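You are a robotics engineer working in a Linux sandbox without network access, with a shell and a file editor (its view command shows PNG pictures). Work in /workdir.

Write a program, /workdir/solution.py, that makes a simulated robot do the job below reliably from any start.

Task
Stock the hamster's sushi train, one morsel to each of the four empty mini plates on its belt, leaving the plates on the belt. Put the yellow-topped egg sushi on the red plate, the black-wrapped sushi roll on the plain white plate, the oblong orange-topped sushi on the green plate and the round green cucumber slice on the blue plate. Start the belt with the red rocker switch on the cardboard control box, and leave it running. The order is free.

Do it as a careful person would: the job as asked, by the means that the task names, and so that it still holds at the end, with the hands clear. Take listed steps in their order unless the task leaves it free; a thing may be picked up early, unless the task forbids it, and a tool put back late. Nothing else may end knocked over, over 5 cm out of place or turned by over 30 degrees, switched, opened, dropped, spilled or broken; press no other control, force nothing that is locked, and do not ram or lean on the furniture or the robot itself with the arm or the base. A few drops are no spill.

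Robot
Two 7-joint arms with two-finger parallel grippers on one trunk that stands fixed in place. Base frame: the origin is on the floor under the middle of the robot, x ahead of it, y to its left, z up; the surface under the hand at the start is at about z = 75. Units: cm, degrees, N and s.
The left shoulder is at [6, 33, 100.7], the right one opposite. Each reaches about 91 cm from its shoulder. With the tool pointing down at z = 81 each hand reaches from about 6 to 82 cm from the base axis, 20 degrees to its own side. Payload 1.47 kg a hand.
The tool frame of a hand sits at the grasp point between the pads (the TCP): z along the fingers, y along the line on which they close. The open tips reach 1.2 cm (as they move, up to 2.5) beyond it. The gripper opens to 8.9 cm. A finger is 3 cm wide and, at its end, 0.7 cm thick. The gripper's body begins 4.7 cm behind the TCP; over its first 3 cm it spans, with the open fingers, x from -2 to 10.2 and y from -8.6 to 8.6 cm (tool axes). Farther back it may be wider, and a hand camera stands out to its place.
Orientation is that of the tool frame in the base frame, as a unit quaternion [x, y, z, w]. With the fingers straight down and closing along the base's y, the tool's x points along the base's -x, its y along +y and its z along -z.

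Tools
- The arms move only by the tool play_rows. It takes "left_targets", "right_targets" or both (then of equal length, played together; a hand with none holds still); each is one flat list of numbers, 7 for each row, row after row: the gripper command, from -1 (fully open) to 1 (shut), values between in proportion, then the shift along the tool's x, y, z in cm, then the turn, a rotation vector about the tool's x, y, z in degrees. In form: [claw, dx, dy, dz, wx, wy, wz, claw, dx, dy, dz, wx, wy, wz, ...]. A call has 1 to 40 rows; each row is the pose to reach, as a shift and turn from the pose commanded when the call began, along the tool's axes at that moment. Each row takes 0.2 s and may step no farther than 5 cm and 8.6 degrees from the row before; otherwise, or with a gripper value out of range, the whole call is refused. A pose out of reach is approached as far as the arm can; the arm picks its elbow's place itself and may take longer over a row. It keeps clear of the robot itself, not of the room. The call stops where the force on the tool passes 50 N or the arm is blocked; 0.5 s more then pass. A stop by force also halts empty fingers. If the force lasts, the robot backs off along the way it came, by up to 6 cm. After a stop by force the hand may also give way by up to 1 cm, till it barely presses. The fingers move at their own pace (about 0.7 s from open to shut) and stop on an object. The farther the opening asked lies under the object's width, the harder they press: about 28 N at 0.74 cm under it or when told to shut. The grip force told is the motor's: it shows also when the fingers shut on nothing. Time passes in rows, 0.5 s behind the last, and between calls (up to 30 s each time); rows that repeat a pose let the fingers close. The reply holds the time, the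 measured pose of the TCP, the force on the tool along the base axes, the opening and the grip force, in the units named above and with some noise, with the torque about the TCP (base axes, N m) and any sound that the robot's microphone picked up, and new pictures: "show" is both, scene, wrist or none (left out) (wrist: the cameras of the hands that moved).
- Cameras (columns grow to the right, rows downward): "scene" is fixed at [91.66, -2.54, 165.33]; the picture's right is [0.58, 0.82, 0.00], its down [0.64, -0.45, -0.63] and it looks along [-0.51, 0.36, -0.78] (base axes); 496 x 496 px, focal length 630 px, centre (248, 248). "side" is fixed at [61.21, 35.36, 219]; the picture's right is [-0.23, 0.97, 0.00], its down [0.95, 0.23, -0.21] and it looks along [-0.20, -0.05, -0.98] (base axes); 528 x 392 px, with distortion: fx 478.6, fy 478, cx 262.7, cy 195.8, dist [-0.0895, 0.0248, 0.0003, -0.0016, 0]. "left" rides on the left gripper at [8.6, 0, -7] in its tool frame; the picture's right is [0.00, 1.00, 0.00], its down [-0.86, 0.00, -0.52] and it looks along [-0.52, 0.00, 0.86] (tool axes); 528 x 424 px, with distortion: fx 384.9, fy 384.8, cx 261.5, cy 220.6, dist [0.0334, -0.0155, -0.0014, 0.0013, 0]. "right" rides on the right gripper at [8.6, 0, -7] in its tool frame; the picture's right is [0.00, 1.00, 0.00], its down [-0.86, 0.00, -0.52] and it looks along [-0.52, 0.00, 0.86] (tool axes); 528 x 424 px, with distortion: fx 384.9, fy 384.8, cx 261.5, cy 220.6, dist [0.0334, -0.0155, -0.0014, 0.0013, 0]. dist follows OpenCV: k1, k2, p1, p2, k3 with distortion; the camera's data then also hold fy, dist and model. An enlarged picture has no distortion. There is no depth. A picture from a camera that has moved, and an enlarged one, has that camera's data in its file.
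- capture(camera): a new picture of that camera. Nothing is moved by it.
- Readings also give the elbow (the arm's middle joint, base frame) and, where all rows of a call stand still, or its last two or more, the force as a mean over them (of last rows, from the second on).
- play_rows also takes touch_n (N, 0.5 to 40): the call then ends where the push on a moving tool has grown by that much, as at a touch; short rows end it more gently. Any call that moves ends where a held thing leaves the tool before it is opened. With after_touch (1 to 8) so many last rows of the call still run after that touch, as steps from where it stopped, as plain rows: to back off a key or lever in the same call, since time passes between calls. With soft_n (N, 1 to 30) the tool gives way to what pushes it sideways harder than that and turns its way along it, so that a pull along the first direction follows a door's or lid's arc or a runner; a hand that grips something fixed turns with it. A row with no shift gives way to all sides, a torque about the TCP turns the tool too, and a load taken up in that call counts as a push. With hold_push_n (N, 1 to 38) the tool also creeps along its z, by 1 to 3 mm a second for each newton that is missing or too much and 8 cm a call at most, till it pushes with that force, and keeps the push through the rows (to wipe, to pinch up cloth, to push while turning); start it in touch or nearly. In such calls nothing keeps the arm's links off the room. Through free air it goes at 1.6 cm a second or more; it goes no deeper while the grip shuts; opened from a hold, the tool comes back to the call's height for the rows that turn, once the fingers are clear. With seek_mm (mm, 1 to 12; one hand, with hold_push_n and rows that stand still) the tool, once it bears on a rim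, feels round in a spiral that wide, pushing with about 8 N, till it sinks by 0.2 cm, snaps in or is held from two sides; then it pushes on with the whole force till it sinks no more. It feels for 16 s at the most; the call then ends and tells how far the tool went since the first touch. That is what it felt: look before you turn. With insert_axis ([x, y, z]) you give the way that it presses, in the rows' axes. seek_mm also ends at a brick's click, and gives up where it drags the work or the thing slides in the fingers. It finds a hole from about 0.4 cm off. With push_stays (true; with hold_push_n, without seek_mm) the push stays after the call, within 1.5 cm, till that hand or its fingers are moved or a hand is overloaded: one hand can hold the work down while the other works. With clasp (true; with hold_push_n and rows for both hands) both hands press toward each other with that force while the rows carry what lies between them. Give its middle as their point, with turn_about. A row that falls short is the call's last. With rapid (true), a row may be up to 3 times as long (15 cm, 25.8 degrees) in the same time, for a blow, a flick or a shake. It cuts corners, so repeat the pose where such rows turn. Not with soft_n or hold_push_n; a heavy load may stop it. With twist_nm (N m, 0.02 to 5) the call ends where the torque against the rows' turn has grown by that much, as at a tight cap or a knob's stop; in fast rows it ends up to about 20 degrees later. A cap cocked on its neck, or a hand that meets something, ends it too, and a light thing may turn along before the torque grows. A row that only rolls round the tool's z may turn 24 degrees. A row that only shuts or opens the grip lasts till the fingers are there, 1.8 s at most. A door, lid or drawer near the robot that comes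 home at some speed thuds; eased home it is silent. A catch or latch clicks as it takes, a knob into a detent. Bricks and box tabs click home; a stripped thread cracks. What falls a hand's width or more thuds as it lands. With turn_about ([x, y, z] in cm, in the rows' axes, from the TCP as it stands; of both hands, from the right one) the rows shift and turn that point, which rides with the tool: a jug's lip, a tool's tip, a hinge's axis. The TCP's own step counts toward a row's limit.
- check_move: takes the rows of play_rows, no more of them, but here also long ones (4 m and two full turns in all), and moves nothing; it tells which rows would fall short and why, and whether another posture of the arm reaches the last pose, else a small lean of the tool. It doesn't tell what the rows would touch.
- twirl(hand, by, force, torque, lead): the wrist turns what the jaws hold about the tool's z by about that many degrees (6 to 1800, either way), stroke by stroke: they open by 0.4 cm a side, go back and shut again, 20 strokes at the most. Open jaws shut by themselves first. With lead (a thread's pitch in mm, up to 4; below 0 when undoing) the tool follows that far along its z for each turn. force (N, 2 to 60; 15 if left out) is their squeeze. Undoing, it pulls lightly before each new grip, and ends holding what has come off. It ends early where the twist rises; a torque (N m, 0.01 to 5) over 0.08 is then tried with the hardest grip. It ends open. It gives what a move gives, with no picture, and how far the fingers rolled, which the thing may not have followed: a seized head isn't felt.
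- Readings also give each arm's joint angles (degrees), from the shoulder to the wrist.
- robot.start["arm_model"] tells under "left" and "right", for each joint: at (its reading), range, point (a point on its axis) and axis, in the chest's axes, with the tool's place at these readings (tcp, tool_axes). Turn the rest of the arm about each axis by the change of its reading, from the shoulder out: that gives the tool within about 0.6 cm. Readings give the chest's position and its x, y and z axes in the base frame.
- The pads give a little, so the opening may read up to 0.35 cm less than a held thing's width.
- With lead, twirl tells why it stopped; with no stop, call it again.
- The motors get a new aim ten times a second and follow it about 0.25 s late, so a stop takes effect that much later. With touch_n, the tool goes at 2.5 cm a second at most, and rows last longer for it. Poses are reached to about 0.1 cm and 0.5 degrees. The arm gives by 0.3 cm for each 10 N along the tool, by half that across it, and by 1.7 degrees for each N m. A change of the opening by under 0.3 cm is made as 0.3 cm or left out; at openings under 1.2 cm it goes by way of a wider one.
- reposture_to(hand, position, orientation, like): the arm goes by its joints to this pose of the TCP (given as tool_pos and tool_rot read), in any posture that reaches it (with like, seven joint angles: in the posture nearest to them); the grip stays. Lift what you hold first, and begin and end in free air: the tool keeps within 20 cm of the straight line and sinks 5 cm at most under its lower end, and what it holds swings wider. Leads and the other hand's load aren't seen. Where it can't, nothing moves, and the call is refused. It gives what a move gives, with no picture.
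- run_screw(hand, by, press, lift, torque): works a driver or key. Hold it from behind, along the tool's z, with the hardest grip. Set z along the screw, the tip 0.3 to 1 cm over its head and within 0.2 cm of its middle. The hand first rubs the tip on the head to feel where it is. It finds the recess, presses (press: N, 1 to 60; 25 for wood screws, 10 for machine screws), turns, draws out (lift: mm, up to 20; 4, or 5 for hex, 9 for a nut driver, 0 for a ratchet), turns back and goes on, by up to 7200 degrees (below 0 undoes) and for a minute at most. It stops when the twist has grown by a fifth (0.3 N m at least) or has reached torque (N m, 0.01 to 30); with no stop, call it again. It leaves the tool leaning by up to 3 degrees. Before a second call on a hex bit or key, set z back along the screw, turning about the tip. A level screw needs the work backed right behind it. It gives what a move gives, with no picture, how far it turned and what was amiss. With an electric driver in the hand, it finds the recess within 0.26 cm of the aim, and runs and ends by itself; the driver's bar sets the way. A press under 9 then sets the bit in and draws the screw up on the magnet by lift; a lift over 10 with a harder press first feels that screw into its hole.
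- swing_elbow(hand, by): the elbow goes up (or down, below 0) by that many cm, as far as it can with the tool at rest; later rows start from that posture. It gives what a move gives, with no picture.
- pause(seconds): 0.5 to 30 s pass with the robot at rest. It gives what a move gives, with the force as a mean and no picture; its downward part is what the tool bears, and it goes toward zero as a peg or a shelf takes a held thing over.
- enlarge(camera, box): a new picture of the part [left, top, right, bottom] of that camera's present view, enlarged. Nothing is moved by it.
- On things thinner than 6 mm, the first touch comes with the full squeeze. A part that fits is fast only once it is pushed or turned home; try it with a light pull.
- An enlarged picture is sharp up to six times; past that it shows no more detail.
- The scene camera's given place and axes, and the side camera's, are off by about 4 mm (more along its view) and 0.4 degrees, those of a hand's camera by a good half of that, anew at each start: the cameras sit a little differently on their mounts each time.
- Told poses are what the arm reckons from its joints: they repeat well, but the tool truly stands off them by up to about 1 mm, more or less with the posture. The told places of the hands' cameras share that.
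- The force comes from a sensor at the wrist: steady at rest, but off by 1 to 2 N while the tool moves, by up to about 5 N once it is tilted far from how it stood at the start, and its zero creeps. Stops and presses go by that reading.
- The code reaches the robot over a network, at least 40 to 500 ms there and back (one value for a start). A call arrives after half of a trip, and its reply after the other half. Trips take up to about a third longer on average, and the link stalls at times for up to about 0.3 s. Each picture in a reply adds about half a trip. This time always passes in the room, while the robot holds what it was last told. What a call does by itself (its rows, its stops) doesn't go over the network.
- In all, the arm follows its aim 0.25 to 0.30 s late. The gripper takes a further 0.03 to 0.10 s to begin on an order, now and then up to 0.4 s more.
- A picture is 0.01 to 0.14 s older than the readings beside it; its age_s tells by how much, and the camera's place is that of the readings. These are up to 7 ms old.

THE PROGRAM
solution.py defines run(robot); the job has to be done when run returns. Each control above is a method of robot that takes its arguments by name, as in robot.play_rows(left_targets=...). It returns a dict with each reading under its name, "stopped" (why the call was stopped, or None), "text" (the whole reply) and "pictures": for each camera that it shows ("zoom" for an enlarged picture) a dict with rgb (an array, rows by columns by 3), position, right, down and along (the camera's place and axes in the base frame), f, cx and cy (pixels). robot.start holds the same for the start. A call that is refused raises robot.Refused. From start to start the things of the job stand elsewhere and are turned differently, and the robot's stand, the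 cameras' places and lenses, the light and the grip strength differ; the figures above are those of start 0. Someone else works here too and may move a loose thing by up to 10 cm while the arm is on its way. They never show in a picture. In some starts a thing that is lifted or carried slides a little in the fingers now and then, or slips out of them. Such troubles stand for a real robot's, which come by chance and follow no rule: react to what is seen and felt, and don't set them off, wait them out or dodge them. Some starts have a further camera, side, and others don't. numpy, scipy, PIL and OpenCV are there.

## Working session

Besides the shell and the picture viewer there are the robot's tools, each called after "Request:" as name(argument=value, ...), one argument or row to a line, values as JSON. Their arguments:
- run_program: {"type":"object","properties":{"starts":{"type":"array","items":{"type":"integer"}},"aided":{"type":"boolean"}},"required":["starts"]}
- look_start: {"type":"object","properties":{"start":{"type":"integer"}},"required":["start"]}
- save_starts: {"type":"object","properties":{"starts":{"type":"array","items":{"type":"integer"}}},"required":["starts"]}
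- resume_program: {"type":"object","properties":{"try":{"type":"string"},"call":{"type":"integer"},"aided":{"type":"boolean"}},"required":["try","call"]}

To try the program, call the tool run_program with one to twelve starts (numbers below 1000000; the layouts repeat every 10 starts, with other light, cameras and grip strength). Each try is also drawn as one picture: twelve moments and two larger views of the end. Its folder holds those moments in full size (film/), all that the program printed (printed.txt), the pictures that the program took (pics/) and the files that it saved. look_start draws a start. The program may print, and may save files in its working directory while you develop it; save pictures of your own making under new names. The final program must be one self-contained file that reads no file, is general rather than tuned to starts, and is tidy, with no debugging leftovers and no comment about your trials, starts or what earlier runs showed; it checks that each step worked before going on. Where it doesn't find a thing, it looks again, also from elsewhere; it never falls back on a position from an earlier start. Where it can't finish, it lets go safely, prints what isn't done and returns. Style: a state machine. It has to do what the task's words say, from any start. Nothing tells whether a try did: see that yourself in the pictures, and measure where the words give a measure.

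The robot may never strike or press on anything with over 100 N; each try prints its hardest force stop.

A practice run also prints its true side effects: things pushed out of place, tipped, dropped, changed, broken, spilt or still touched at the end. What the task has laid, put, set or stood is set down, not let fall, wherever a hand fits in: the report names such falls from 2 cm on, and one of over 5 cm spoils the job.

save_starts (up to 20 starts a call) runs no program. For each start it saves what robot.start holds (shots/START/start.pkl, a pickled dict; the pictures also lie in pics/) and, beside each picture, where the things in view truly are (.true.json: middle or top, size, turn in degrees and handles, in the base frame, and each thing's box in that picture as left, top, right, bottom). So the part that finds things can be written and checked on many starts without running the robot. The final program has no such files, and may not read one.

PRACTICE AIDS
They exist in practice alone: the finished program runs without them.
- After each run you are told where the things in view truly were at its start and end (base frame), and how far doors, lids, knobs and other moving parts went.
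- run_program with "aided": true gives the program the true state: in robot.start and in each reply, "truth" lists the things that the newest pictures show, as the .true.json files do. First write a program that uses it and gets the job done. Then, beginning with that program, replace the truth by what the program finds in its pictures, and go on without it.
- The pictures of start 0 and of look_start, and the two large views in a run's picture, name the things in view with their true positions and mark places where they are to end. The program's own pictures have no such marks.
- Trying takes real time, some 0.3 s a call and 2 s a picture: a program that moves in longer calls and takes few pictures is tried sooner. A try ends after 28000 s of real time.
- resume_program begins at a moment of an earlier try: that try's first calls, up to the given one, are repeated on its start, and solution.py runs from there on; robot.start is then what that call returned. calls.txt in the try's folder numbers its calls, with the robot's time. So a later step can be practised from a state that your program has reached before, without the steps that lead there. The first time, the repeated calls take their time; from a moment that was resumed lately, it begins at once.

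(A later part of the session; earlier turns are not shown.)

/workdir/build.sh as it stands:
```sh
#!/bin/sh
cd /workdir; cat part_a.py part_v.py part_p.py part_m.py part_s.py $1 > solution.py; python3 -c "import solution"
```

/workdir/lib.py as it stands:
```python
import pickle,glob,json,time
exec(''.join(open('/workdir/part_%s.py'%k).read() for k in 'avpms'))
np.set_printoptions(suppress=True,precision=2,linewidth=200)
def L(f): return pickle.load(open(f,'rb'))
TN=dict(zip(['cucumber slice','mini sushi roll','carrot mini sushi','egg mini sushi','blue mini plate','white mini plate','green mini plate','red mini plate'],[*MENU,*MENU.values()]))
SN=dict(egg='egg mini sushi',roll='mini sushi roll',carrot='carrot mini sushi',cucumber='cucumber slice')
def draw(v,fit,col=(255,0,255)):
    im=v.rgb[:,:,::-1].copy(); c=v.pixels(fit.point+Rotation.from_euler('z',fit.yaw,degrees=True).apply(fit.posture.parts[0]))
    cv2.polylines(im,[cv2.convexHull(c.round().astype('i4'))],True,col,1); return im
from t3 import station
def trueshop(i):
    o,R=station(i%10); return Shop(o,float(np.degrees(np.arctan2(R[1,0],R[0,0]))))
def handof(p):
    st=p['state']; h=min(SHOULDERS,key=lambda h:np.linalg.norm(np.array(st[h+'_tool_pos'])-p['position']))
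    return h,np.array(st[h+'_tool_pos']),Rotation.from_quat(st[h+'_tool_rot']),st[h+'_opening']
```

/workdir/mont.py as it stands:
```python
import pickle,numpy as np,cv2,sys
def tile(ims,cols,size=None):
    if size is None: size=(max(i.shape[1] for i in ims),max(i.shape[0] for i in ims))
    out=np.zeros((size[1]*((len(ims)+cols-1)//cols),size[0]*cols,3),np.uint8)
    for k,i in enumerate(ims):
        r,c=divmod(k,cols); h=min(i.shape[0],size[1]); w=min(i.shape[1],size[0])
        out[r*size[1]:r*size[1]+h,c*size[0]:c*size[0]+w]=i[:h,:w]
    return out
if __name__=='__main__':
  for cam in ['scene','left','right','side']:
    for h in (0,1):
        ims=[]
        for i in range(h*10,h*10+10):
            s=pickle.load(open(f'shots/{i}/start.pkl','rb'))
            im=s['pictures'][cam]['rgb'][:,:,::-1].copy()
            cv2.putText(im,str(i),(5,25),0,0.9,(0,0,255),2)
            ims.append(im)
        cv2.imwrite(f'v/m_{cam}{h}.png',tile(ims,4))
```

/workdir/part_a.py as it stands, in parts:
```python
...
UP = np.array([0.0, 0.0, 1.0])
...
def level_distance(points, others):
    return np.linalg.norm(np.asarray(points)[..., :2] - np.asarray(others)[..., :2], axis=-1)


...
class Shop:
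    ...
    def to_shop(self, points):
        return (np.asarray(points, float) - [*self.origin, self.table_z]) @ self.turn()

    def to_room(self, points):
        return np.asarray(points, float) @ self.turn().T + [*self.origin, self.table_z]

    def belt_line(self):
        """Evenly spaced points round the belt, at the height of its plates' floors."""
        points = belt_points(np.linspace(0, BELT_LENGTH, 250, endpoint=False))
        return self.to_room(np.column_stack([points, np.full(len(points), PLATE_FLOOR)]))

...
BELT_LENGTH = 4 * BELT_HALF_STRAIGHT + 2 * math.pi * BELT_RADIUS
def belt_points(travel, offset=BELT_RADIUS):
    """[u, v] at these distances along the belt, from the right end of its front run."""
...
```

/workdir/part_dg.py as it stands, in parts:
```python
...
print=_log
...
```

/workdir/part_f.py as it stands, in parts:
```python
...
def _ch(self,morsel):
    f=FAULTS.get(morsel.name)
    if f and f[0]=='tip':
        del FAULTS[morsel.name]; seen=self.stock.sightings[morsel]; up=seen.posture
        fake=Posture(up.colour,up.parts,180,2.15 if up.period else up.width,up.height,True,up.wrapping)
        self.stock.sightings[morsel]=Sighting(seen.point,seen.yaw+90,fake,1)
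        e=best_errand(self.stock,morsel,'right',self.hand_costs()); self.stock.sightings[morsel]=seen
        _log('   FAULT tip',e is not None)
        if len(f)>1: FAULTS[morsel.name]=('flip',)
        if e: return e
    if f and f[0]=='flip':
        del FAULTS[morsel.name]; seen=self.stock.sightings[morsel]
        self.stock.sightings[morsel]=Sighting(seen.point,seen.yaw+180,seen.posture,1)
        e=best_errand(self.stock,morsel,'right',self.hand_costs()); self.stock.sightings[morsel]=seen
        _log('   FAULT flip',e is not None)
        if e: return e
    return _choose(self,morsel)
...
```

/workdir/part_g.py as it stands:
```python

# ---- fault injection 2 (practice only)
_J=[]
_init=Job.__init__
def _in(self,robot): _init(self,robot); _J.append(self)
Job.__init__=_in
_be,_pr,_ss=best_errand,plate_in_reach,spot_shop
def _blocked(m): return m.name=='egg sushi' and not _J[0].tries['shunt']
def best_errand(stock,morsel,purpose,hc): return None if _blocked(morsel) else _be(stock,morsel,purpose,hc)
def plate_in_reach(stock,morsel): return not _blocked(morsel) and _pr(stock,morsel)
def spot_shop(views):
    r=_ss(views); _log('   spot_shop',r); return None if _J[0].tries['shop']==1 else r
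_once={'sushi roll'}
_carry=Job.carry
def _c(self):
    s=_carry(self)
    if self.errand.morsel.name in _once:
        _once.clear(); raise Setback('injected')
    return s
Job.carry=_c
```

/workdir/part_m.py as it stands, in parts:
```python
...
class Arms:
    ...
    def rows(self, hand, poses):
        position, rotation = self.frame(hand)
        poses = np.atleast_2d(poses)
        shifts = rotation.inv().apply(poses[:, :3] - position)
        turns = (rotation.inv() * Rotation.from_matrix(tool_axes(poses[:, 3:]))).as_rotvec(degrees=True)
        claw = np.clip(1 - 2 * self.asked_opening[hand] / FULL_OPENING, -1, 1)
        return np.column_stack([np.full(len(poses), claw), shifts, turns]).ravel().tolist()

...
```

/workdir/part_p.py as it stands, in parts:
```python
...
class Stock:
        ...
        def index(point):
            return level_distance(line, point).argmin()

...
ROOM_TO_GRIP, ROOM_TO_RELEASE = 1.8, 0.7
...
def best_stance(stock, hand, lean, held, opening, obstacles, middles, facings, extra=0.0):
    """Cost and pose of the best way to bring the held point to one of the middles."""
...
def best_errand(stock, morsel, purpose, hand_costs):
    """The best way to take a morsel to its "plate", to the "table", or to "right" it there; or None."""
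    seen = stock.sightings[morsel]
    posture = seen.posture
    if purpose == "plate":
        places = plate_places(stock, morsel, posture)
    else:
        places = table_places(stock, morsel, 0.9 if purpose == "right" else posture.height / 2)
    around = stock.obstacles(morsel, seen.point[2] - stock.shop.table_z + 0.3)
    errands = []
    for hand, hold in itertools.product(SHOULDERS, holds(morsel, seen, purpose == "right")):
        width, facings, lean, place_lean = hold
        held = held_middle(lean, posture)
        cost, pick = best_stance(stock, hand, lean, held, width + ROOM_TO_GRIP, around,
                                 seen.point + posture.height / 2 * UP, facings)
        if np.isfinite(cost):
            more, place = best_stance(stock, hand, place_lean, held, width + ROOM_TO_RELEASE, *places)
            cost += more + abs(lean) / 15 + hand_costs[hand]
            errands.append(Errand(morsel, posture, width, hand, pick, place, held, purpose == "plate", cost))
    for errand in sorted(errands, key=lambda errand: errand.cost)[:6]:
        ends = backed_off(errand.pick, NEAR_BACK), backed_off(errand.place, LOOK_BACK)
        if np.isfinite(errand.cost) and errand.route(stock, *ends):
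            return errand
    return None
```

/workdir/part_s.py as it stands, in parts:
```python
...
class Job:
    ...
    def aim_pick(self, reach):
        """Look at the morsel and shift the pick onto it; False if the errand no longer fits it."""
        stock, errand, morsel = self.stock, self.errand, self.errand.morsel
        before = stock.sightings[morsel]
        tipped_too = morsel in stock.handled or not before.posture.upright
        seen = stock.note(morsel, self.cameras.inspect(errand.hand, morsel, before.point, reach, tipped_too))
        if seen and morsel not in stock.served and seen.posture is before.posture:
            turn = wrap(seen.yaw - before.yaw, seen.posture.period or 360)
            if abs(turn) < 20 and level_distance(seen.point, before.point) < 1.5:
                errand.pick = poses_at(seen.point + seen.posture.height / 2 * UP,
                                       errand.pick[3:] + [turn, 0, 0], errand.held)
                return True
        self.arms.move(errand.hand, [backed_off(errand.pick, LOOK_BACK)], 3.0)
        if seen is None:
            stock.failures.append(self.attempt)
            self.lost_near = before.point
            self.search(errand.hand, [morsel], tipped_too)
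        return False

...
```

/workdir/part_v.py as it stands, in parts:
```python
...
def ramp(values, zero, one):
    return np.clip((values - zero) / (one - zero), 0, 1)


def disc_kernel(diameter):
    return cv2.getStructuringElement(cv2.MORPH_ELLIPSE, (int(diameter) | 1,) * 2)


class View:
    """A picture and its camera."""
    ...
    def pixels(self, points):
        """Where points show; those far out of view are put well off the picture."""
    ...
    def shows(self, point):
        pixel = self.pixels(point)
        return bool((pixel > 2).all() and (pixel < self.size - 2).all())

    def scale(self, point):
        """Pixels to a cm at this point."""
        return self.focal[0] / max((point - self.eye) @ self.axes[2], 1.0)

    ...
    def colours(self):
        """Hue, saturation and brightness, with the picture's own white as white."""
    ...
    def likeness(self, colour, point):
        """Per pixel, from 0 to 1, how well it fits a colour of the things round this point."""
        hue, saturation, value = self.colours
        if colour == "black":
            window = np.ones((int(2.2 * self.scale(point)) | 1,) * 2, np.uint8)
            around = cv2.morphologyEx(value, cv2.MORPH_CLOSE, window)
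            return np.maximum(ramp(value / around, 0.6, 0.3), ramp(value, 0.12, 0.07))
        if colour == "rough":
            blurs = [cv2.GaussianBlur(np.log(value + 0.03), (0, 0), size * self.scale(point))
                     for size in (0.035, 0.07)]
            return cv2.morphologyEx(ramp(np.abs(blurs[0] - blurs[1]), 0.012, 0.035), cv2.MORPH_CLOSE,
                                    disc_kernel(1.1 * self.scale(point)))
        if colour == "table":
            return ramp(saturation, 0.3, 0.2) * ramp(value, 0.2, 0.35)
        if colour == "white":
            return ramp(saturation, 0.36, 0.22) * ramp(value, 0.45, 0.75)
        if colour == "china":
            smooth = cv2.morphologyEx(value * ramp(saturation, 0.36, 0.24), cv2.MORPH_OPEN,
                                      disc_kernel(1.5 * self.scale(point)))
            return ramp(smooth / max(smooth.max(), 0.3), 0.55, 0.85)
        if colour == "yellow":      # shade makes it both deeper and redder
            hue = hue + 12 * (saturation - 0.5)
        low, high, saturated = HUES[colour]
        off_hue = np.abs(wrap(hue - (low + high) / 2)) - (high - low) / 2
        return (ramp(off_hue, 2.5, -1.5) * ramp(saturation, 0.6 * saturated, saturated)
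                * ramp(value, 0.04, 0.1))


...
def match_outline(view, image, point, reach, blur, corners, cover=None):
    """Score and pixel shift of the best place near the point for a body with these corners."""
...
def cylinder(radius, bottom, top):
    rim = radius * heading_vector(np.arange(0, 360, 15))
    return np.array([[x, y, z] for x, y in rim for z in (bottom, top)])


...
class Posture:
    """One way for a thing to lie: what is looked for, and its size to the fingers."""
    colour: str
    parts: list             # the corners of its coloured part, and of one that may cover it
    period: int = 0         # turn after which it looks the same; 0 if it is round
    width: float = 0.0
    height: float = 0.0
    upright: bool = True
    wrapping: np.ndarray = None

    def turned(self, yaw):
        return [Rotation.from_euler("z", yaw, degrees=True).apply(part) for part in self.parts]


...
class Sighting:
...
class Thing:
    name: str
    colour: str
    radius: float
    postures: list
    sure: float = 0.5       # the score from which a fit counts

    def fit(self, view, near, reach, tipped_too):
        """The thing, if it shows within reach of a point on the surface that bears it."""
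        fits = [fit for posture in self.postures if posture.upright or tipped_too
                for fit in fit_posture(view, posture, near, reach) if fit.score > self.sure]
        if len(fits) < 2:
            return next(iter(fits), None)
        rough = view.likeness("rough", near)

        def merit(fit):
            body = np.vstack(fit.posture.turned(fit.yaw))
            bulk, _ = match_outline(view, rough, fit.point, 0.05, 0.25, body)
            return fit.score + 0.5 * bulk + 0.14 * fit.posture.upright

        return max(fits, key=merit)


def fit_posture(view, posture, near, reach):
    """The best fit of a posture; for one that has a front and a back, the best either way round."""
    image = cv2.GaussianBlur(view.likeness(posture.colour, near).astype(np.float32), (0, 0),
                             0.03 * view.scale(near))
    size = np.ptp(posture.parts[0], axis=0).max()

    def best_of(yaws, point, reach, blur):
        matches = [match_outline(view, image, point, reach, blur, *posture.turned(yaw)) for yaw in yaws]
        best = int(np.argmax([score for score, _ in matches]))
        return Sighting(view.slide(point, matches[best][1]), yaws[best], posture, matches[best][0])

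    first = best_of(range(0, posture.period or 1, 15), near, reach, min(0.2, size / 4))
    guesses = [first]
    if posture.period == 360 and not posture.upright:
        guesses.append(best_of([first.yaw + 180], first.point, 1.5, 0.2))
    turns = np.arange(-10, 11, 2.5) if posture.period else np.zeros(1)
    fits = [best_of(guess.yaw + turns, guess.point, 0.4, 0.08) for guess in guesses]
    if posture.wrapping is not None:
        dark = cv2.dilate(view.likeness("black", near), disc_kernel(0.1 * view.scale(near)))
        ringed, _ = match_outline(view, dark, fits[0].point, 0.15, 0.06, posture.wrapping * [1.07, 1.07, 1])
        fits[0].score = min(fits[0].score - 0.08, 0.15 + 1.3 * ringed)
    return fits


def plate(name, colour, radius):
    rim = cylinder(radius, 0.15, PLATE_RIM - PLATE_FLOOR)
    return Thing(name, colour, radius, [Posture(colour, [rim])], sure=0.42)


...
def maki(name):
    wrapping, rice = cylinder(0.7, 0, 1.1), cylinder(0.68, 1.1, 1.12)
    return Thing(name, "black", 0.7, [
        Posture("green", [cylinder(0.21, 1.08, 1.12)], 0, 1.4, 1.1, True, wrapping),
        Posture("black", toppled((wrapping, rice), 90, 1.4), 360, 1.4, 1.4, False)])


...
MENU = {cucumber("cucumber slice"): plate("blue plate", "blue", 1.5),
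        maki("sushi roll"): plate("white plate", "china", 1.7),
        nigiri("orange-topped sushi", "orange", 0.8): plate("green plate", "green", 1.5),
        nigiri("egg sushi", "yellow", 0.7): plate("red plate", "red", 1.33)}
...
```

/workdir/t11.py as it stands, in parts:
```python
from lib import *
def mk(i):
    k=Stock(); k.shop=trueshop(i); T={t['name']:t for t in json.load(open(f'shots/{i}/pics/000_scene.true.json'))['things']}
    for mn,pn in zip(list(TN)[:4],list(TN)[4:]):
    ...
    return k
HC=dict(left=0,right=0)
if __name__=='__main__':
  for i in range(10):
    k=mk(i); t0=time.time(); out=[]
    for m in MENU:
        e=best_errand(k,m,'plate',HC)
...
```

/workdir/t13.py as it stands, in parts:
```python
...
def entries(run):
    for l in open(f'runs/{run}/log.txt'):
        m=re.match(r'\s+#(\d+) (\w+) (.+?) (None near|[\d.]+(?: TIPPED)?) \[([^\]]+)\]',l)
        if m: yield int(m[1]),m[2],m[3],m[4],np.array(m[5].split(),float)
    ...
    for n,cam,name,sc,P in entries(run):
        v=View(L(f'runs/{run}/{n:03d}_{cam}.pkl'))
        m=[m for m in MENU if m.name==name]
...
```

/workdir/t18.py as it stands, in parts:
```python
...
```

View /workdir/v/a.png

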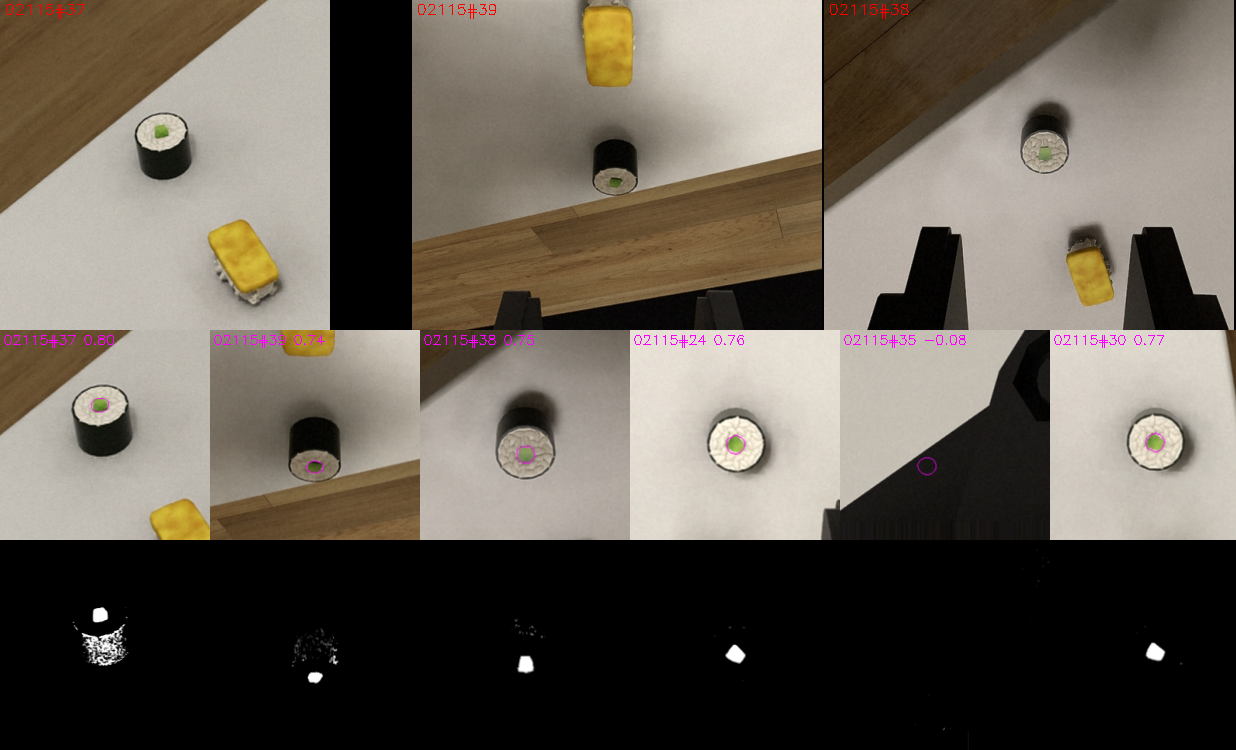

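```bash
cd /workdir && python3 - <<'E'
def sub(f,a,b):
    s=open(f).read(); assert s.count(a)==1,(f,a,s.count(a)); open(f,'w').write(s.replace(a,b))
sub('part_v.py','''    wrapping: np.ndarray = None
''','''    wrapped: bool = False   # whether its second part must show a black edge
''')
sub('part_v.py','''    parts: list             # the corners of its coloured part, and of one that may cover it''','''    parts: list             # the corners of its coloured part, and of the rest, which may cover it''')
sub('part_v.py','if posture.wrapping is not None:','if posture.wrapped:')
sub('part_v.py','posture.wrapping * [1.07, 1.07, 1]','posture.parts[1] * [1.07, 1.07, 1]')
sub('part_v.py','[cylinder(0.21, 1.08, 1.12)], 0, 1.4, 1.1, True, wrapping)','[cylinder(0.21, 1.08, 1.12), wrapping], 0, 1.4, 1.1, wrapped=True)')
sub('part_p.py','''        if np.isfinite(cost):
            more, place = best_stance(stock, hand, place_lean, held, width + ROOM_TO_RELEASE, *places)
            cost += more''','''        if not np.isfinite(cost):
            continue
        more, place = best_stance(stock, hand, place_lean, held, width + ROOM_TO_RELEASE, *places)
        if np.isfinite(more):
            cost += more''')
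sub('part_p.py','if np.isfinite(errand.cost) and errand.route','if errand.route')
sub('part_s.py','''        if seen is None:
            stock.failures.append(self.attempt)
            self.lost_near''','''        if seen is None or seen.posture is not before.posture:
            stock.failures.append(self.attempt)
        if seen is None:
            self.lost_near''')
sub('part_f.py','up.wrapping','up.wrapped')
E
cat > t23.py <<'E'
from t13 import *
import sys
from multiprocessing import Pool
def one(a):
    run,n,cam,name,sc,P=a
    th=list(MENU)[1]; v=View(L(f'runs/{run}/{n:03d}_{cam}.pkl'))
    f=th.fit(v,P,1.5,True); r=v.likeness('rough',P); rows=[]
    for i,p in enumerate(th.postures):
        for g in fit_posture(v,p,P,1.5):
            b=match_outline(v,r,g.point,0.05,0.25,np.vstack(p.turned(g.yaw)))[0]
            rows.append((i,round(g.score,2),round(b,2),round(float(level_distance(g.point,P)),2)))
    return run[:3]+run[9:]+'#%d'%n,cam,sc,f and th.postures.index(f.posture),rows
jobs=[(run[5:],*e) for run in sorted(sum([glob.glob('runs/'+a+'*') for a in sys.argv[1:]],[])) for e in entries(run[5:]) if e[2]=='sushi roll']
R=Pool(2).map(one,jobs); print(len(R)); seen=set()
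for r in R:
    if (r[3]==1 or (r[2]!='None near' and r[3] is None) or (r[2]=='None near' and r[3]==0)) and str(r[4]) not in seen: print(*r); seen.add(str(r[4]))
E
./build.sh; python3 t23.py 013 016 017 018 021 | cut -c1-150; python3 t18.py 02111#33 02111#34 02111#36
```

```text
216
01325#20 left None near 1 [(0, -0.08, -0.32, 0.0), (1, 0.56, 0.6, 1.48), (1, 0.59, 0.6, 1.48)]
01616#25 right None near 1 [(0, -0.08, -0.48, 0.0), (1, 0.64, 0.53, 1.54), (1, 0.49, 0.5, 1.68)]
01616#26 right None near 1 [(0, 0.37, 0.53, 0.19), (1, 0.64, 0.66, 0.43), (1, 0.43, 0.59, 0.78)]
01619#35 left None near 1 [(0, 0.08, -0.12, 1.46), (1, 0.65, 0.37, 1.56), (1, 0.62, 0.34, 1.65)]
01619#36 left None near 1 [(0, 0.33, 0.31, 1.42), (1, 0.82, 0.78, 0.6), (1, 0.5, 0.77, 0.63)]
01619#38 scene 0.52 TIPPED 1 [(0, 0.35, 0.58, 0.51), (1, 0.79, 0.76, 0.03), (1, 0.53, 0.76, 0.0)]
01619#39 right 0.72 TIPPED 1 [(0, 0.28, 0.52, 0.58), (1, 0.72, 0.72, 0.01), (1, 0.6, 0.71, 0.5)]
01619#40 right 0.68 TIPPED 1 [(0, 0.3, 0.5, 0.62), (1, 0.68, 0.61, 0.01), (1, 0.61, 0.61, 0.61)]
01619#41 right None near 1 [(0, -0.08, -0.31, 0.0), (1, 0.58, 0.64, 1.55), (1, 0.55, 0.65, 1.51)]
01619#42 right 0.71 TIPPED 1 [(0, 0.28, 0.62, 0.38), (1, 0.72, 0.75, 0.0), (1, 0.59, 0.56, 0.61)]
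01716#23 left 0.70 TIPPED 1 [(0, 0.33, 0.33, 0.81), (1, 0.71, 0.77, 0.01), (1, 0.56, 0.76, 0.08)]
01716#24 right 0.85 TIPPED 1 [(0, 0.26, 0.56, 0.47), (1, 0.85, 0.84, 0.01), (1, 0.56, 0.84, 0.01)]
01716#25 right 0.80 TIPPED 1 [(0, 0.41, 0.37, 0.88), (1, 0.81, 0.78, 0.01), (1, 0.49, 0.79, 0.06)]
01716#26 right None near 1 [(0, 0.19, -0.01, 1.74), (1, 0.66, 0.46, 1.49), (1, 0.59, 0.43, 1.67)]
01716#30 right None near 1 [(0, -0.08, -0.43, 0.0), (1, 0.63, 0.43, 1.66), (1, 0.67, 0.46, 1.56)]
01719#26 left None near 1 [(0, 0.09, -0.07, 1.45), (1, 0.69, 0.42, 1.56), (1, 0.65, 0.4, 1.71)]
01719#27 left 0.84 TIPPED 1 [(0, 0.35, 0.31, 0.83), (1, 0.85, 0.76, 0.01), (1, 0.52, 0.76, 0.02)]
01719#28 left 0.86 TIPPED 1 [(0, 0.34, 0.3, 0.82), (1, 0.86, 0.82, 0.01), (1, 0.54, 0.81, 0.03)]
01719#29 left 0.75 TIPPED 1 [(0, 0.32, 0.28, 0.92), (1, 0.75, 0.65, 0.01), (1, 0.37, 0.66, 0.06)]
01719#30 left None near 1 [(0, 0.14, 0.07, 2.07), (1, 0.61, 0.65, 1.42), (1, 0.64, 0.48, 1.45)]
01831#10 scene None near 1 [(0, -0.08, 0.41, 0.0), (1, 0.57, 0.4, 0.67), (1, 0.36, 0.46, 0.64)]
01831#23 left None near 1 [(0, -0.08, -0.46, 0.0), (1, 0.53, 0.47, 1.52), (1, 0.56, 0.47, 1.49)]
01834#29 left None near 1 [(0, 0.14, -0.01, 1.21), (1, 0.6, 0.05, 1.37), (1, 0.36, 0.23, 3.36)]
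01835#20 left None near 1 [(0, -0.08, -0.22, 0.0), (1, 0.6, 0.61, 1.2), (1, 0.63, 0.37, 1.49)]
01836#12 side None near 1 [(0, -0.08, 0.14, 0.0), (1, 0.5, 0.17, 0.42), (1, 0.41, 0.19, 0.19)]
01836#24 right None near 1 [(0, -0.08, -0.48, 0.06), (1, 0.57, 0.64, 1.39), (1, 0.63, 0.38, 1.62)]
02111#27 left None near 1 [(0, -0.08, -0.45, 0.02), (1, 0.55, 0.63, 1.49), (1, 0.58, 0.63, 1.49)]
02115#25 left None near 1 [(0, -0.08, -0.02, 0.0), (1, 0.05, -0.04, 1.25), (1, 0.54, 0.43, 2.72)]
02115#32 left None near 1 [(0, -0.08, -0.37, 0.0), (1, 0.55, 0.62, 1.34), (1, 0.56, 0.61, 1.34)]
```

View /workdir/v/a.png

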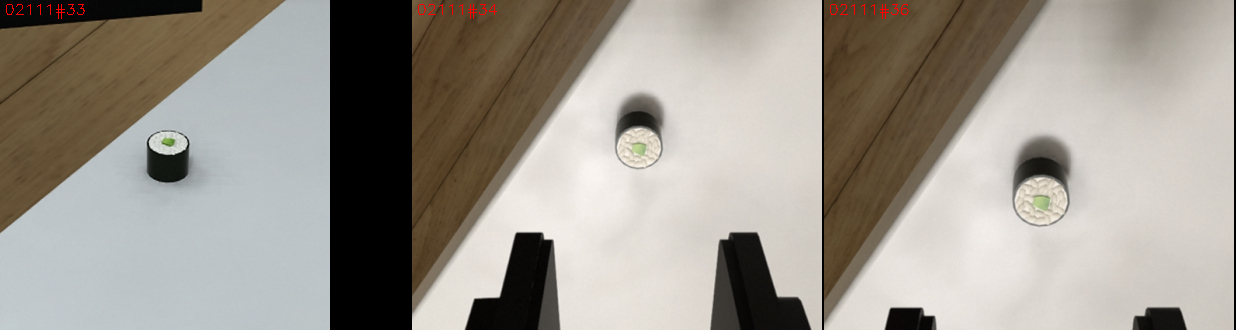

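```bash
cd /workdir && cat > t24.py <<'E'
from t13 import *
import sys
from mont import tile
th=list(MENU)[1]; p=th.postures[0]; rows=[]
for run in sorted(sum([glob.glob('runs/'+a+'*') for a in sys.argv[1:]],[])):
  for n,cam,name,sc,P in entries(run[5:]):
    if name!='sushi roll' or 'TIP' in sc: continue
    v=View(L(f'{run}/{n:03d}_{cam}.pkl')); p.wrapped=False; f=fit_posture(v,p,P,1.5)[0]
    dark=cv2.dilate(v.likeness("black",P),disc_kernel(0.1*v.scale(P)))
    r=match_outline(v,dark,f.point,0.15,0.06,p.parts[1]*[1.07,1.07,1])[0]
    c=v.pixels(f.point+1.1*UP).round().astype(int); hsv=[float(x[min(max(c[1],0),len(x)-1),min(max(c[0],0),x.shape[1]-1)]) for x in v.colours]
    rows.append((run[5:8]+run[14:]+'#%d'%n,cam,sc,round(f.score,2),round(r,2),np.round(hsv,2),round(v.scale(P))))
pickle.dump(rows,open('v/t24.pkl','wb'))
seen=set()
for r in sorted(rows,key=lambda r:r[4]):
    if r[3]>0.35 and (r[4]<0.4 or r[3]<0.7) and r[3:5] not in seen: print(*r); seen.add(r[3:5])
E
python3 t24.py 011 013 014 015 018 021
```

```text
01834#29 left None near 0.47 -0.01 [82.7  0.3  0.1] 70
01133#10 scene None near 0.47 0.19 [79.7  0.3  1. ] 56
01836#11 side None near 0.41 0.22 [95.1  0.8  0.3] 30
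02111#57 left None near 0.69 0.24 [85.8  0.3  1. ] 52
02111#62 left None near 0.66 0.24 [86.8  0.3  0.9] 42
02111#34 left None near 0.68 0.25 [87.1  0.3  0.9] 42
02111#48 left None near 0.67 0.25 [87.   0.3  0.9] 42
02111#69 left None near 0.7 0.25 [86.6  0.3  0.9] 42
02111#76 left None near 0.71 0.25 [87.4  0.3  0.9] 42
02111#83 left None near 0.66 0.25 [87.8  0.3  0.9] 42
02111#36 left None near 0.69 0.26 [87.6  0.3  0.9] 52
02111#43 left None near 0.71 0.26 [87.2  0.3  1. ] 52
02111#64 left None near 0.72 0.26 [87.9  0.3  0.9] 52
02111#85 left None near 0.7 0.26 [86.7  0.3  0.9] 52
02111#50 left None near 0.73 0.27 [87.2  0.3  0.9] 52
01839#38 left 0.52 0.82 0.28 [91.5  0.5  0.9] 47
01124#20 left None near 0.41 0.34 [65.9  0.3  0.1] 69
01839#23 left 0.65 0.83 0.39 [90.8  0.5  0.9] 46
```

```bash
cd /workdir && cat > t25.py <<'E'
from t13 import *
import sys
th=list(MENU)[1]; p=th.postures[0]; p.wrapped=False
def ring(v,f):
    P=f.point; value=v.colours[2]; k=v.scale(P); out=[]
    dark=v.likeness("black",P)
    thin=ramp(value/cv2.morphologyEx(value,cv2.MORPH_CLOSE,disc_kernel(0.3*k)),0.85,0.6)
    for im in (dark,np.maximum(dark,thin)):
        out.append(round(match_outline(v,cv2.dilate(im,disc_kernel(0.1*k)),P,0.15,0.06,p.parts[1]*[1.07,1.07,1])[0],2))
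    return out
pos,neg=[],[]
for run in sorted(sum([glob.glob('runs/'+a+'*') for a in sys.argv[1:]],[])):
  i=int(run[14:]); S=trueshop(i)
  for n,cam,name,sc,P in entries(run[5:]):
    v=View(L(f'{run}/{n:03d}_{cam}.pkl')); tag=run[5:8]+run[14:]+'#%d'%n
    if name=='sushi roll':
        f=fit_posture(v,p,P,1.5)[0]
        if f.score>0.58: pos.append((ring(v,f),round(f.score,2),tag))
    elif P[2]>80 or sc=='None near':
        for d in ((0,0),(3.5,0),(-3.5,0),(0,3.5),(0,-3.5)):
            Q=P+[*d,0]
            if v.shows(Q):
                f=fit_posture(v,p,Q,2.5)[0]
                if f.score>0.58 and level_distance(S.to_shop(f.point),[-5.2,-1.4])>0.9: neg.append((ring(v,f),round(f.score,2),tag,S.to_shop(f.point).round(1)))
print(len(pos),len(neg))
for k in (0,1): print('pos',sorted(pos,key=lambda r:r[0][k])[:4]); print('neg',*sorted(neg,key=lambda r:-r[0][k])[:9],sep='\n')
E
python3 t25.py 011 013 018 021_start11
```

```text
127 78
pos [([0.24, 0.63], 0.69, '02111#57'), ([0.24, 0.63], 0.66, '02111#62'), ([0.25, 0.64], 0.68, '02111#34'), ([0.25, 0.64], 0.68, '02111#41')]
neg
([0.6, 0.71], 0.88, '01839#9', array([-41. ,   5.5,   0. ]))
([0.59, 0.71], 0.88, '01839#9', array([-41. ,   5.5,   0. ]))
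([0.59, 0.71], 0.89, '01839#9', array([-41. ,   5.5,   0. ]))
([0.31, 0.31], 0.63, '01834#47', array([6.5, 1.1, 5.8]))
([0.24, 0.24], 0.59, '01328#15', array([-45.9, -20.4,   0. ]))
([0.23, 0.23], 0.64, '01121#15', array([-40.3, -36.6,   0. ]))
([0.21, 0.21], 0.63, '01839#41', array([  4.5, -13.4,   5.8]))
([0.2, 0.21], 0.61, '01837#43', array([  4.4, -13.3,   5.8]))
([0.16, 0.15], 0.58, '01330#42', array([-5.8,  3.9,  5.8]))
pos [([0.42, 0.55], 0.88, '01124#22'), ([0.45, 0.55], 0.87, '01834#31'), ([0.51, 0.56], 0.86, '01325#22'), ([0.28, 0.56], 0.82, '01839#38')]
neg
([0.59, 0.71], 0.88, '01839#9', array([-41. ,   5.5,   0. ]))
([0.6, 0.71], 0.88, '01839#9', array([-41. ,   5.5,   0. ]))
([0.59, 0.71], 0.89, '01839#9', array([-41. ,   5.5,   0. ]))
([0.31, 0.31], 0.63, '01834#47', array([6.5, 1.1, 5.8]))
([0.24, 0.24], 0.59, '01328#15', array([-45.9, -20.4,   0. ]))
([0.23, 0.23], 0.64, '01121#15', array([-40.3, -36.6,   0. ]))
([0.2, 0.21], 0.61, '01837#43', array([  4.4, -13.3,   5.8]))
([0.21, 0.21], 0.63, '01839#41', array([  4.5, -13.4,   5.8]))
([0.12, 0.16], 0.63, '01837#17', array([ -1.5, -11.9,   5.8]))
```

```bash
cd /workdir && python3 - <<'E'
def sub(f,a,b):
    s=open(f).read(); assert s.count(a)==1,(f,a,s.count(a)); open(f,'w').write(s.replace(a,b))
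sub('part_v.py','''        if colour == "rough":''','''        if colour == "black edge":
            around = cv2.morphologyEx(value, cv2.MORPH_CLOSE, disc_kernel(0.3 * self.scale(point)))
            dark = np.maximum(ramp(value / around, 0.85, 0.6), self.likeness("black", point))
            return cv2.dilate(dark, disc_kernel(0.1 * self.scale(point)))
        if colour == "rough":''')
s=open('part_v.py').read()
a=s.index('        dark = cv2.dilate(view.likeness("black"'); b=s.index('    return fits\n')
s=s[:a]+'''        edged, _ = match_outline(view, view.likeness("black edge", near), fits[0].point, 0.15, 0.06,
                                 posture.parts[1] * [1.07, 1.07, 1])
        fits[0].score = min(fits[0].score - 0.08, edged + 0.08)
'''+s[b:]
open('part_v.py','w').write(s)
sub('part_v.py','''    sure: float = 0.5       # the score from which a fit counts
''','')
sub('part_v.py','''must show a black edge
''','''must show a black edge
    sure: float = 0.5       # the score from which a fit counts
''')
sub('part_v.py','if fit.score > self.sure]','if fit.score > posture.sure]')
sub('part_v.py','[Posture(colour, [rim])], sure=0.42)','[Posture(colour, [rim], sure=0.42)])')
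sub('part_v.py','360, 1.4, 1.4, False)','360, 1.4, 1.4, False, sure=0.61)')
E
cat > t26.py <<'E'
from t11 import *
import traceback,sys
rng=np.random.default_rng(int(sys.argv[1])); res=Counter(); worst=0
for it in range(int(sys.argv[2])):
    i=it%10; k=mk(i); S=k.shop; line=S.belt_line(); o=rng.integers(250)
    for j,m in enumerate(MENU):
        k.plates[m]=line[(o+j*25)%250].copy()
    m=list(MENU)[rng.integers(4)]; kind=['table','floor','belt','plate'][rng.integers(4)]
    loc={'table':[rng.uniform(-46,-22),rng.uniform(-48,30),0],'floor':[rng.uniform(-19,-9),rng.uniform(-22,20),0.4],'belt':[*belt_points(rng.uniform(0,BELT_LENGTH),rng.uniform(4,7.5)),5.6],'plate':S.to_shop(k.plates[m]+[0.9,0.3,0])}[kind]
    p=m.postures[rng.integers(len(m.postures))]; k.sightings[m]=Sighting(S.to_room(loc),rng.uniform(0,360) if p.period else 0,p,1); k.handled.add(m)
    t=time.process_time()
    try:
        r=plate_in_reach(k,m); got=None
        for pu in (['plate'] if p.upright else ['right'])+['table']*r:
            if best_errand(k,m,pu,HC): got=pu; break
        res[kind,p.upright,'reach' if r else 'far',got]+=1
    except Exception: traceback.print_exc(); break
    worst=max(worst,time.process_time()-t)
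for kk in sorted(res,key=str): print(kk,res[kk],end='; ')
print(worst)
E
./build.sh; python3 t23.py 021_start11 017 | cut -c1-100 | head -20; python3 t26.py 0 150 & python3 t26.py 1 150; wait
```

```text
83
01716#23 left 0.70 TIPPED 1 [(0, 0.24, 0.33, 0.81), (1, 0.71, 0.77, 0.01), (1, 0.56, 0.76, 0.08)]
01716#24 right 0.85 TIPPED 1 [(0, 0.19, 0.56, 0.47), (1, 0.85, 0.84, 0.01), (1, 0.56, 0.84, 0.01)]
01716#25 right 0.80 TIPPED 1 [(0, 0.3, 0.37, 0.88), (1, 0.81, 0.78, 0.01), (1, 0.49, 0.79, 0.06)]
01716#26 right None near 1 [(0, 0.11, -0.01, 1.74), (1, 0.66, 0.46, 1.49), (1, 0.59, 0.43, 1.67)]
01716#30 right None near 1 [(0, -0.08, -0.43, 0.0), (1, 0.63, 0.43, 1.66), (1, 0.67, 0.46, 1.56)]
01719#26 left None near 1 [(0, 0.08, -0.07, 1.45), (1, 0.69, 0.42, 1.56), (1, 0.65, 0.4, 1.71)]
01719#27 left 0.84 TIPPED 1 [(0, 0.25, 0.31, 0.83), (1, 0.85, 0.76, 0.01), (1, 0.52, 0.76, 0.02)]
01719#28 left 0.86 TIPPED 1 [(0, 0.24, 0.3, 0.82), (1, 0.86, 0.82, 0.01), (1, 0.54, 0.81, 0.03)]
01719#29 left 0.75 TIPPED 1 [(0, 0.22, 0.28, 0.92), (1, 0.75, 0.65, 0.01), (1, 0.37, 0.66, 0.06)]
01719#30 left None near 1 [(0, 0.14, 0.07, 2.07), (1, 0.61, 0.65, 1.42), (1, 0.64, 0.48, 1.45)]
02111#34 left None near 0 [(0, 0.6, 0.78, 1.02), (1, 0.35, 0.69, 1.46), (1, 0.31, 0.71, 1.42)]
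02111#36 left None near 0 [(0, 0.61, 0.74, 0.6), (1, 0.29, 0.68, 0.24), (1, 0.22, 0.76, 0.25)]
02111#41 left None near 0 [(0, 0.6, 0.78, 1.03), (1, 0.35, 0.69, 1.48), (1, 0.31, 0.7, 1.44)]
02111#43 left None near 0 [(0, 0.63, 0.75, 0.76), (1, 0.29, 0.67, 0.29), (1, 0.22, 0.77, 0.44)]
02111#48 left None near 0 [(0, 0.59, 0.77, 1.02), (1, 0.34, 0.7, 1.45), (1, 0.26, 0.71, 1.38)]
02111#50 left None near 0 [(0, 0.65, 0.74, 0.58), (1, 0.29, 0.69, 0.25), (1, 0.22, 0.77, 0.26)]
02111#55 left None near 0 [(0, 0.6, 0.77, 1.01), (1, 0.34, 0.69, 1.43), (1, 0.26, 0.71, 1.37)]
02111#57 left None near 0 [(0, 0.61, 0.75, 0.6), (1, 0.28, 0.68, 0.23), (1, 0.21, 0.77, 0.28)]
02111#62 left None near 0 [(0, 0.58, 0.78, 1.04), (1, 0.36, 0.71, 1.51), (1, 0.32, 0.71, 1.47)]
('belt', False, 'far', 'right') 1; ('belt', False, 'far', None) 4; ('belt', False, 'reach', 'right') 2; ('belt', False, 'reach', 'table') 1; ('belt', False, 'reach', None) 7; ('belt', True, 'far', None) 1; ('belt', True, 'reach', 'plate') 12; ('belt', True, 'reach', 'table') 1; ('belt', True, 'reach', None) 9; ('floor', False, 'far', 'right') 3; ('floor', False, 'far', None) 6; ('floor', False, 'reach', 'right') 11; ('floor', False, 'reach', 'table') 2; ('floor', False, 'reach', None) 2; ('floor', True, 'far', None) 2; ('floor', True, 'reach', 'plate') 12; ('floor', True, 'reach', 'table') 1; ('floor', True, 'reach', None) 6; ('plate', False, 'far', None) 2; ('plate', False, 'reach', 'table') 7; ('plate', True, 'far', None) 6; ('plate', True, 'reach', 'plate') 11; ('plate', True, 'reach', None) 2; ('table', False, 'far', 'right') 6; ('table', False, 'reach', 'right') 15; ('table', False, 'reach', 'table') 1; ('table', False, 'reach', None) 1; ('table', True, 'far', None) 3; ('table', True, 'reach', 'plate') 13; 0.23514509900000036
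('belt', False, 'far', 'right') 1; ('belt', False, 'far', None) 1; ('belt', False, 'reach', 'right') 4; ('belt', False, 'reach', 'table') 5; ('belt', False, 'reach', None) 7; ('belt', True, 'far', None) 5; ('belt', True, 'reach', 'plate') 6; ('belt', True, 'reach', None) 5; ('floor', False, 'far', 'right') 1; ('floor', False, 'far', None) 3; ('floor', False, 'reach', 'right') 5; ('floor', False, 'reach', 'table') 5; ('floor', False, 'reach', None) 5; ('floor', True, 'far', None) 3; ('floor', True, 'reach', 'plate') 10; ('floor', True, 'reach', None) 2; ('plate', False, 'far', None) 3; ('plate', False, 'reach', 'right') 1; ('plate', False, 'reach', 'table') 9; ('plate', False, 'reach', None) 8; ('plate', True, 'far', None) 1; ('plate', True, 'reach', 'plate') 9; ('plate', True, 'reach', None) 6; ('table', False, 'far', 'right') 4; ('table', False, 'reach', 'right') 13; ('table', False, 'reach', 'table') 3; ('table', True, 'far', None) 8; ('table', True, 'reach', 'plate') 17; 0.2677965640000002
```

```bash
cd /workdir; cat part_d.py part_g.py > part_dg.py; ./build.sh part_dg.py
```

```text
(no output)
```

Request:
run_program(
  starts=[15,11],
  aided=true,
)

```text
start 15: the program ran to its end; ended at 692 s after 401 calls; force stops 0; side effects: none; picture: runs/022_start15/film.png
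truly, at the start (base frame, cm): egg mini sushi middle [43.7, 21.6, 75.5], turned -17.0 degrees; red mini plate middle [79.7, 37.1, 80.8], turned -82.0 degrees; mini sushi roll middle [41.8, 29.8, 75.5], turned 67.0 degrees; white mini plate middle [79.8, 43.6, 80.8], turned -90.0 degrees; carrot mini sushi middle [48.0, 39.6, 75.5], turned 114.0 degrees; green mini plate middle [80.0, 48.0, 80.8], turned -90.0 degrees; cucumber slice middle [54.0, 35.9, 75.2], turned -100.0 degrees; blue mini plate middle [83.8, 32.2, 80.8], turned -90.0 degrees; belt switch middle [71.2, 16.8, 79.8], turned to -11.0 degrees (shut -11.0, open 11.0); direction lever middle [70.4, 6.1, 81.4], turned to -24.0 degrees (shut -24.0, open 24.0); lantern switch middle [71.2, 2.0, 79.8], turned to -11.0 degrees (shut -11.0, open 11.0); speed dial middle [71.2, 11.3, 80.2], turned to 0.0 degrees (shut -120.0, open 120.0); water dish middle [70.0, -7.0, 76.5], turned -90.0 degrees; lap reset button middle [76.4, 3.4, 81.4], slid to -0.0 (shut 0.0, open 0.2); sponge middle [70.0, -18.0, 76.6]
truly, at the end (base frame, cm): egg mini sushi middle [59.1, 37.0, 75.5], turned 0.0 degrees; red mini plate middle [90.6, 49.7, 80.8], turned 104.0 degrees; mini sushi roll middle [90.3, 43.3, 81.3], turned 32.0 degrees; white mini plate middle [90.5, 43.3, 80.8], turned 94.0 degrees; carrot mini sushi middle [90.3, 38.7, 81.4], turned 7.0 degrees; green mini plate middle [90.3, 38.8, 80.8], turned 97.0 degrees; cucumber slice middle [89.0, 56.5, 81.1], turned 147.0 degrees; blue mini plate middle [89.0, 56.4, 80.8], turned 59.0 degrees; belt switch middle [71.2, 16.8, 79.8], turned to 11.0 degrees (shut -11.0, open 11.0)
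truly, parts that move: belt switch turns from -11 (shut) to 11 (open) degrees: -11 at the start, -11 to 11 on the way, 11 at the end; direction lever turns from -24 (shut) to 24 (open) degrees: -24 at the start, -24 to -24 on the way, -24 at the end; lantern switch turns from -11 (shut) to 11 (open) degrees: -11 at the start, -11 to -11 on the way, -11 at the end; speed dial turns from -120 (shut) to 120 (open) degrees: 0 at the start, 0 to 0 on the way, 0 at the end; lap reset button slides from 0 (shut) to 2 (open) mm: -0 at the start, -0 to -0 on the way, -0 at the end

start 11: the program ran to its end; ended at 561 s after 345 calls; force stops 0; side effects: none; picture: runs/022_start11/film.png
truly, at the start (base frame, cm): egg mini sushi middle [67.8, 38.0, 75.5], turned 134.0 degrees; red mini plate middle [70.9, 62.7, 80.8], turned -166.0 degrees; mini sushi roll middle [35.4, 41.5, 75.5], turned 166.0 degrees; white mini plate middle [68.1, 66.0, 80.8], turned -45.0 degrees; carrot mini sushi middle [46.9, 42.2, 75.5], turned 11.0 degrees; green mini plate middle [65.1, 69.3, 80.8], turned -45.0 degrees; cucumber slice middle [69.2, 18.9, 75.2], turned -3.0 degrees; blue mini plate middle [78.9, 60.8, 80.8], turned -45.0 degrees; belt switch middle [80.8, 41.0, 79.8], turned to -11.0 degrees (shut -11.0, open 11.0); cardboard mini stool middle [58.8, 66.5, 77.0], turned -43.0 degrees; dried chicken shred middle [62.3, 71.6, 80.9], turned 3.0 degrees; chequered mini plate middle [62.3, 71.6, 80.8], turned -25.0 degrees; white mini saucer middle [62.3, 65.8, 75.7], turned -45.0 degrees; broccoli floret middle [45.4, 80.1, 76.6], turned -53.0 degrees; cardboard mini crate middle [65.3, 62.5, 76.3], turned -9.0 degrees
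truly, at the end (base frame, cm): egg mini sushi middle [71.0, 62.1, 81.4], turned -151.0 degrees; red mini plate middle [71.1, 62.1, 80.8], turned -160.0 degrees; mini sushi roll middle [68.3, 65.7, 81.3], turned 35.0 degrees; white mini plate middle [68.2, 65.5, 80.8], turned -43.0 degrees; carrot mini sushi middle [65.1, 68.8, 81.4], turned 32.0 degrees; green mini plate middle [65.2, 68.9, 80.8], turned -37.0 degrees; cucumber slice middle [79.5, 60.9, 81.1], turned 139.0 degrees; blue mini plate middle [79.4, 60.9, 80.8], turned -38.0 degrees; belt switch middle [80.9, 41.1, 79.8], turned to 11.0 degrees (shut -11.0, open 11.0); food pellet middle [25.1, 91.6, 76.8], turned -42.0 degrees; food tray middle [40.3, 81.6, 76.1], turned -45.0 degrees; apple piece middle [22.6, 98.8, 76.7], turned -39.0 degrees; broccoli floret middle [41.2, 85.0, 76.6], turned -44.0 degrees; apple piece middle [15.9, 100.4, 76.7], turned 117.0 degrees; wooden board middle [23.7, 98.6, 75.6], turned -43.0 degrees
truly, parts that move: belt switch turns from -11 (shut) to 11 (open) degrees: -11 at the start, -11 to 11 on the way, 11 at the end; direction lever turns from -24 (shut) to 24 (open) degrees: -24 at the start, -24 to -24 on the way, -24 at the end; speed dial turns from -120 (shut) to 120 (open) degrees: 0 at the start, 0 to 0 on the way, 0 at the end; lantern switch turns from -11 (shut) to 11 (open) degrees: -11 at the start, -11 to -11 on the way, -11 at the end; lap reset button slides from 0 (shut) to 2 (open) mm: -0 at the start, -0 to -0 on the way, -0 at the end
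```

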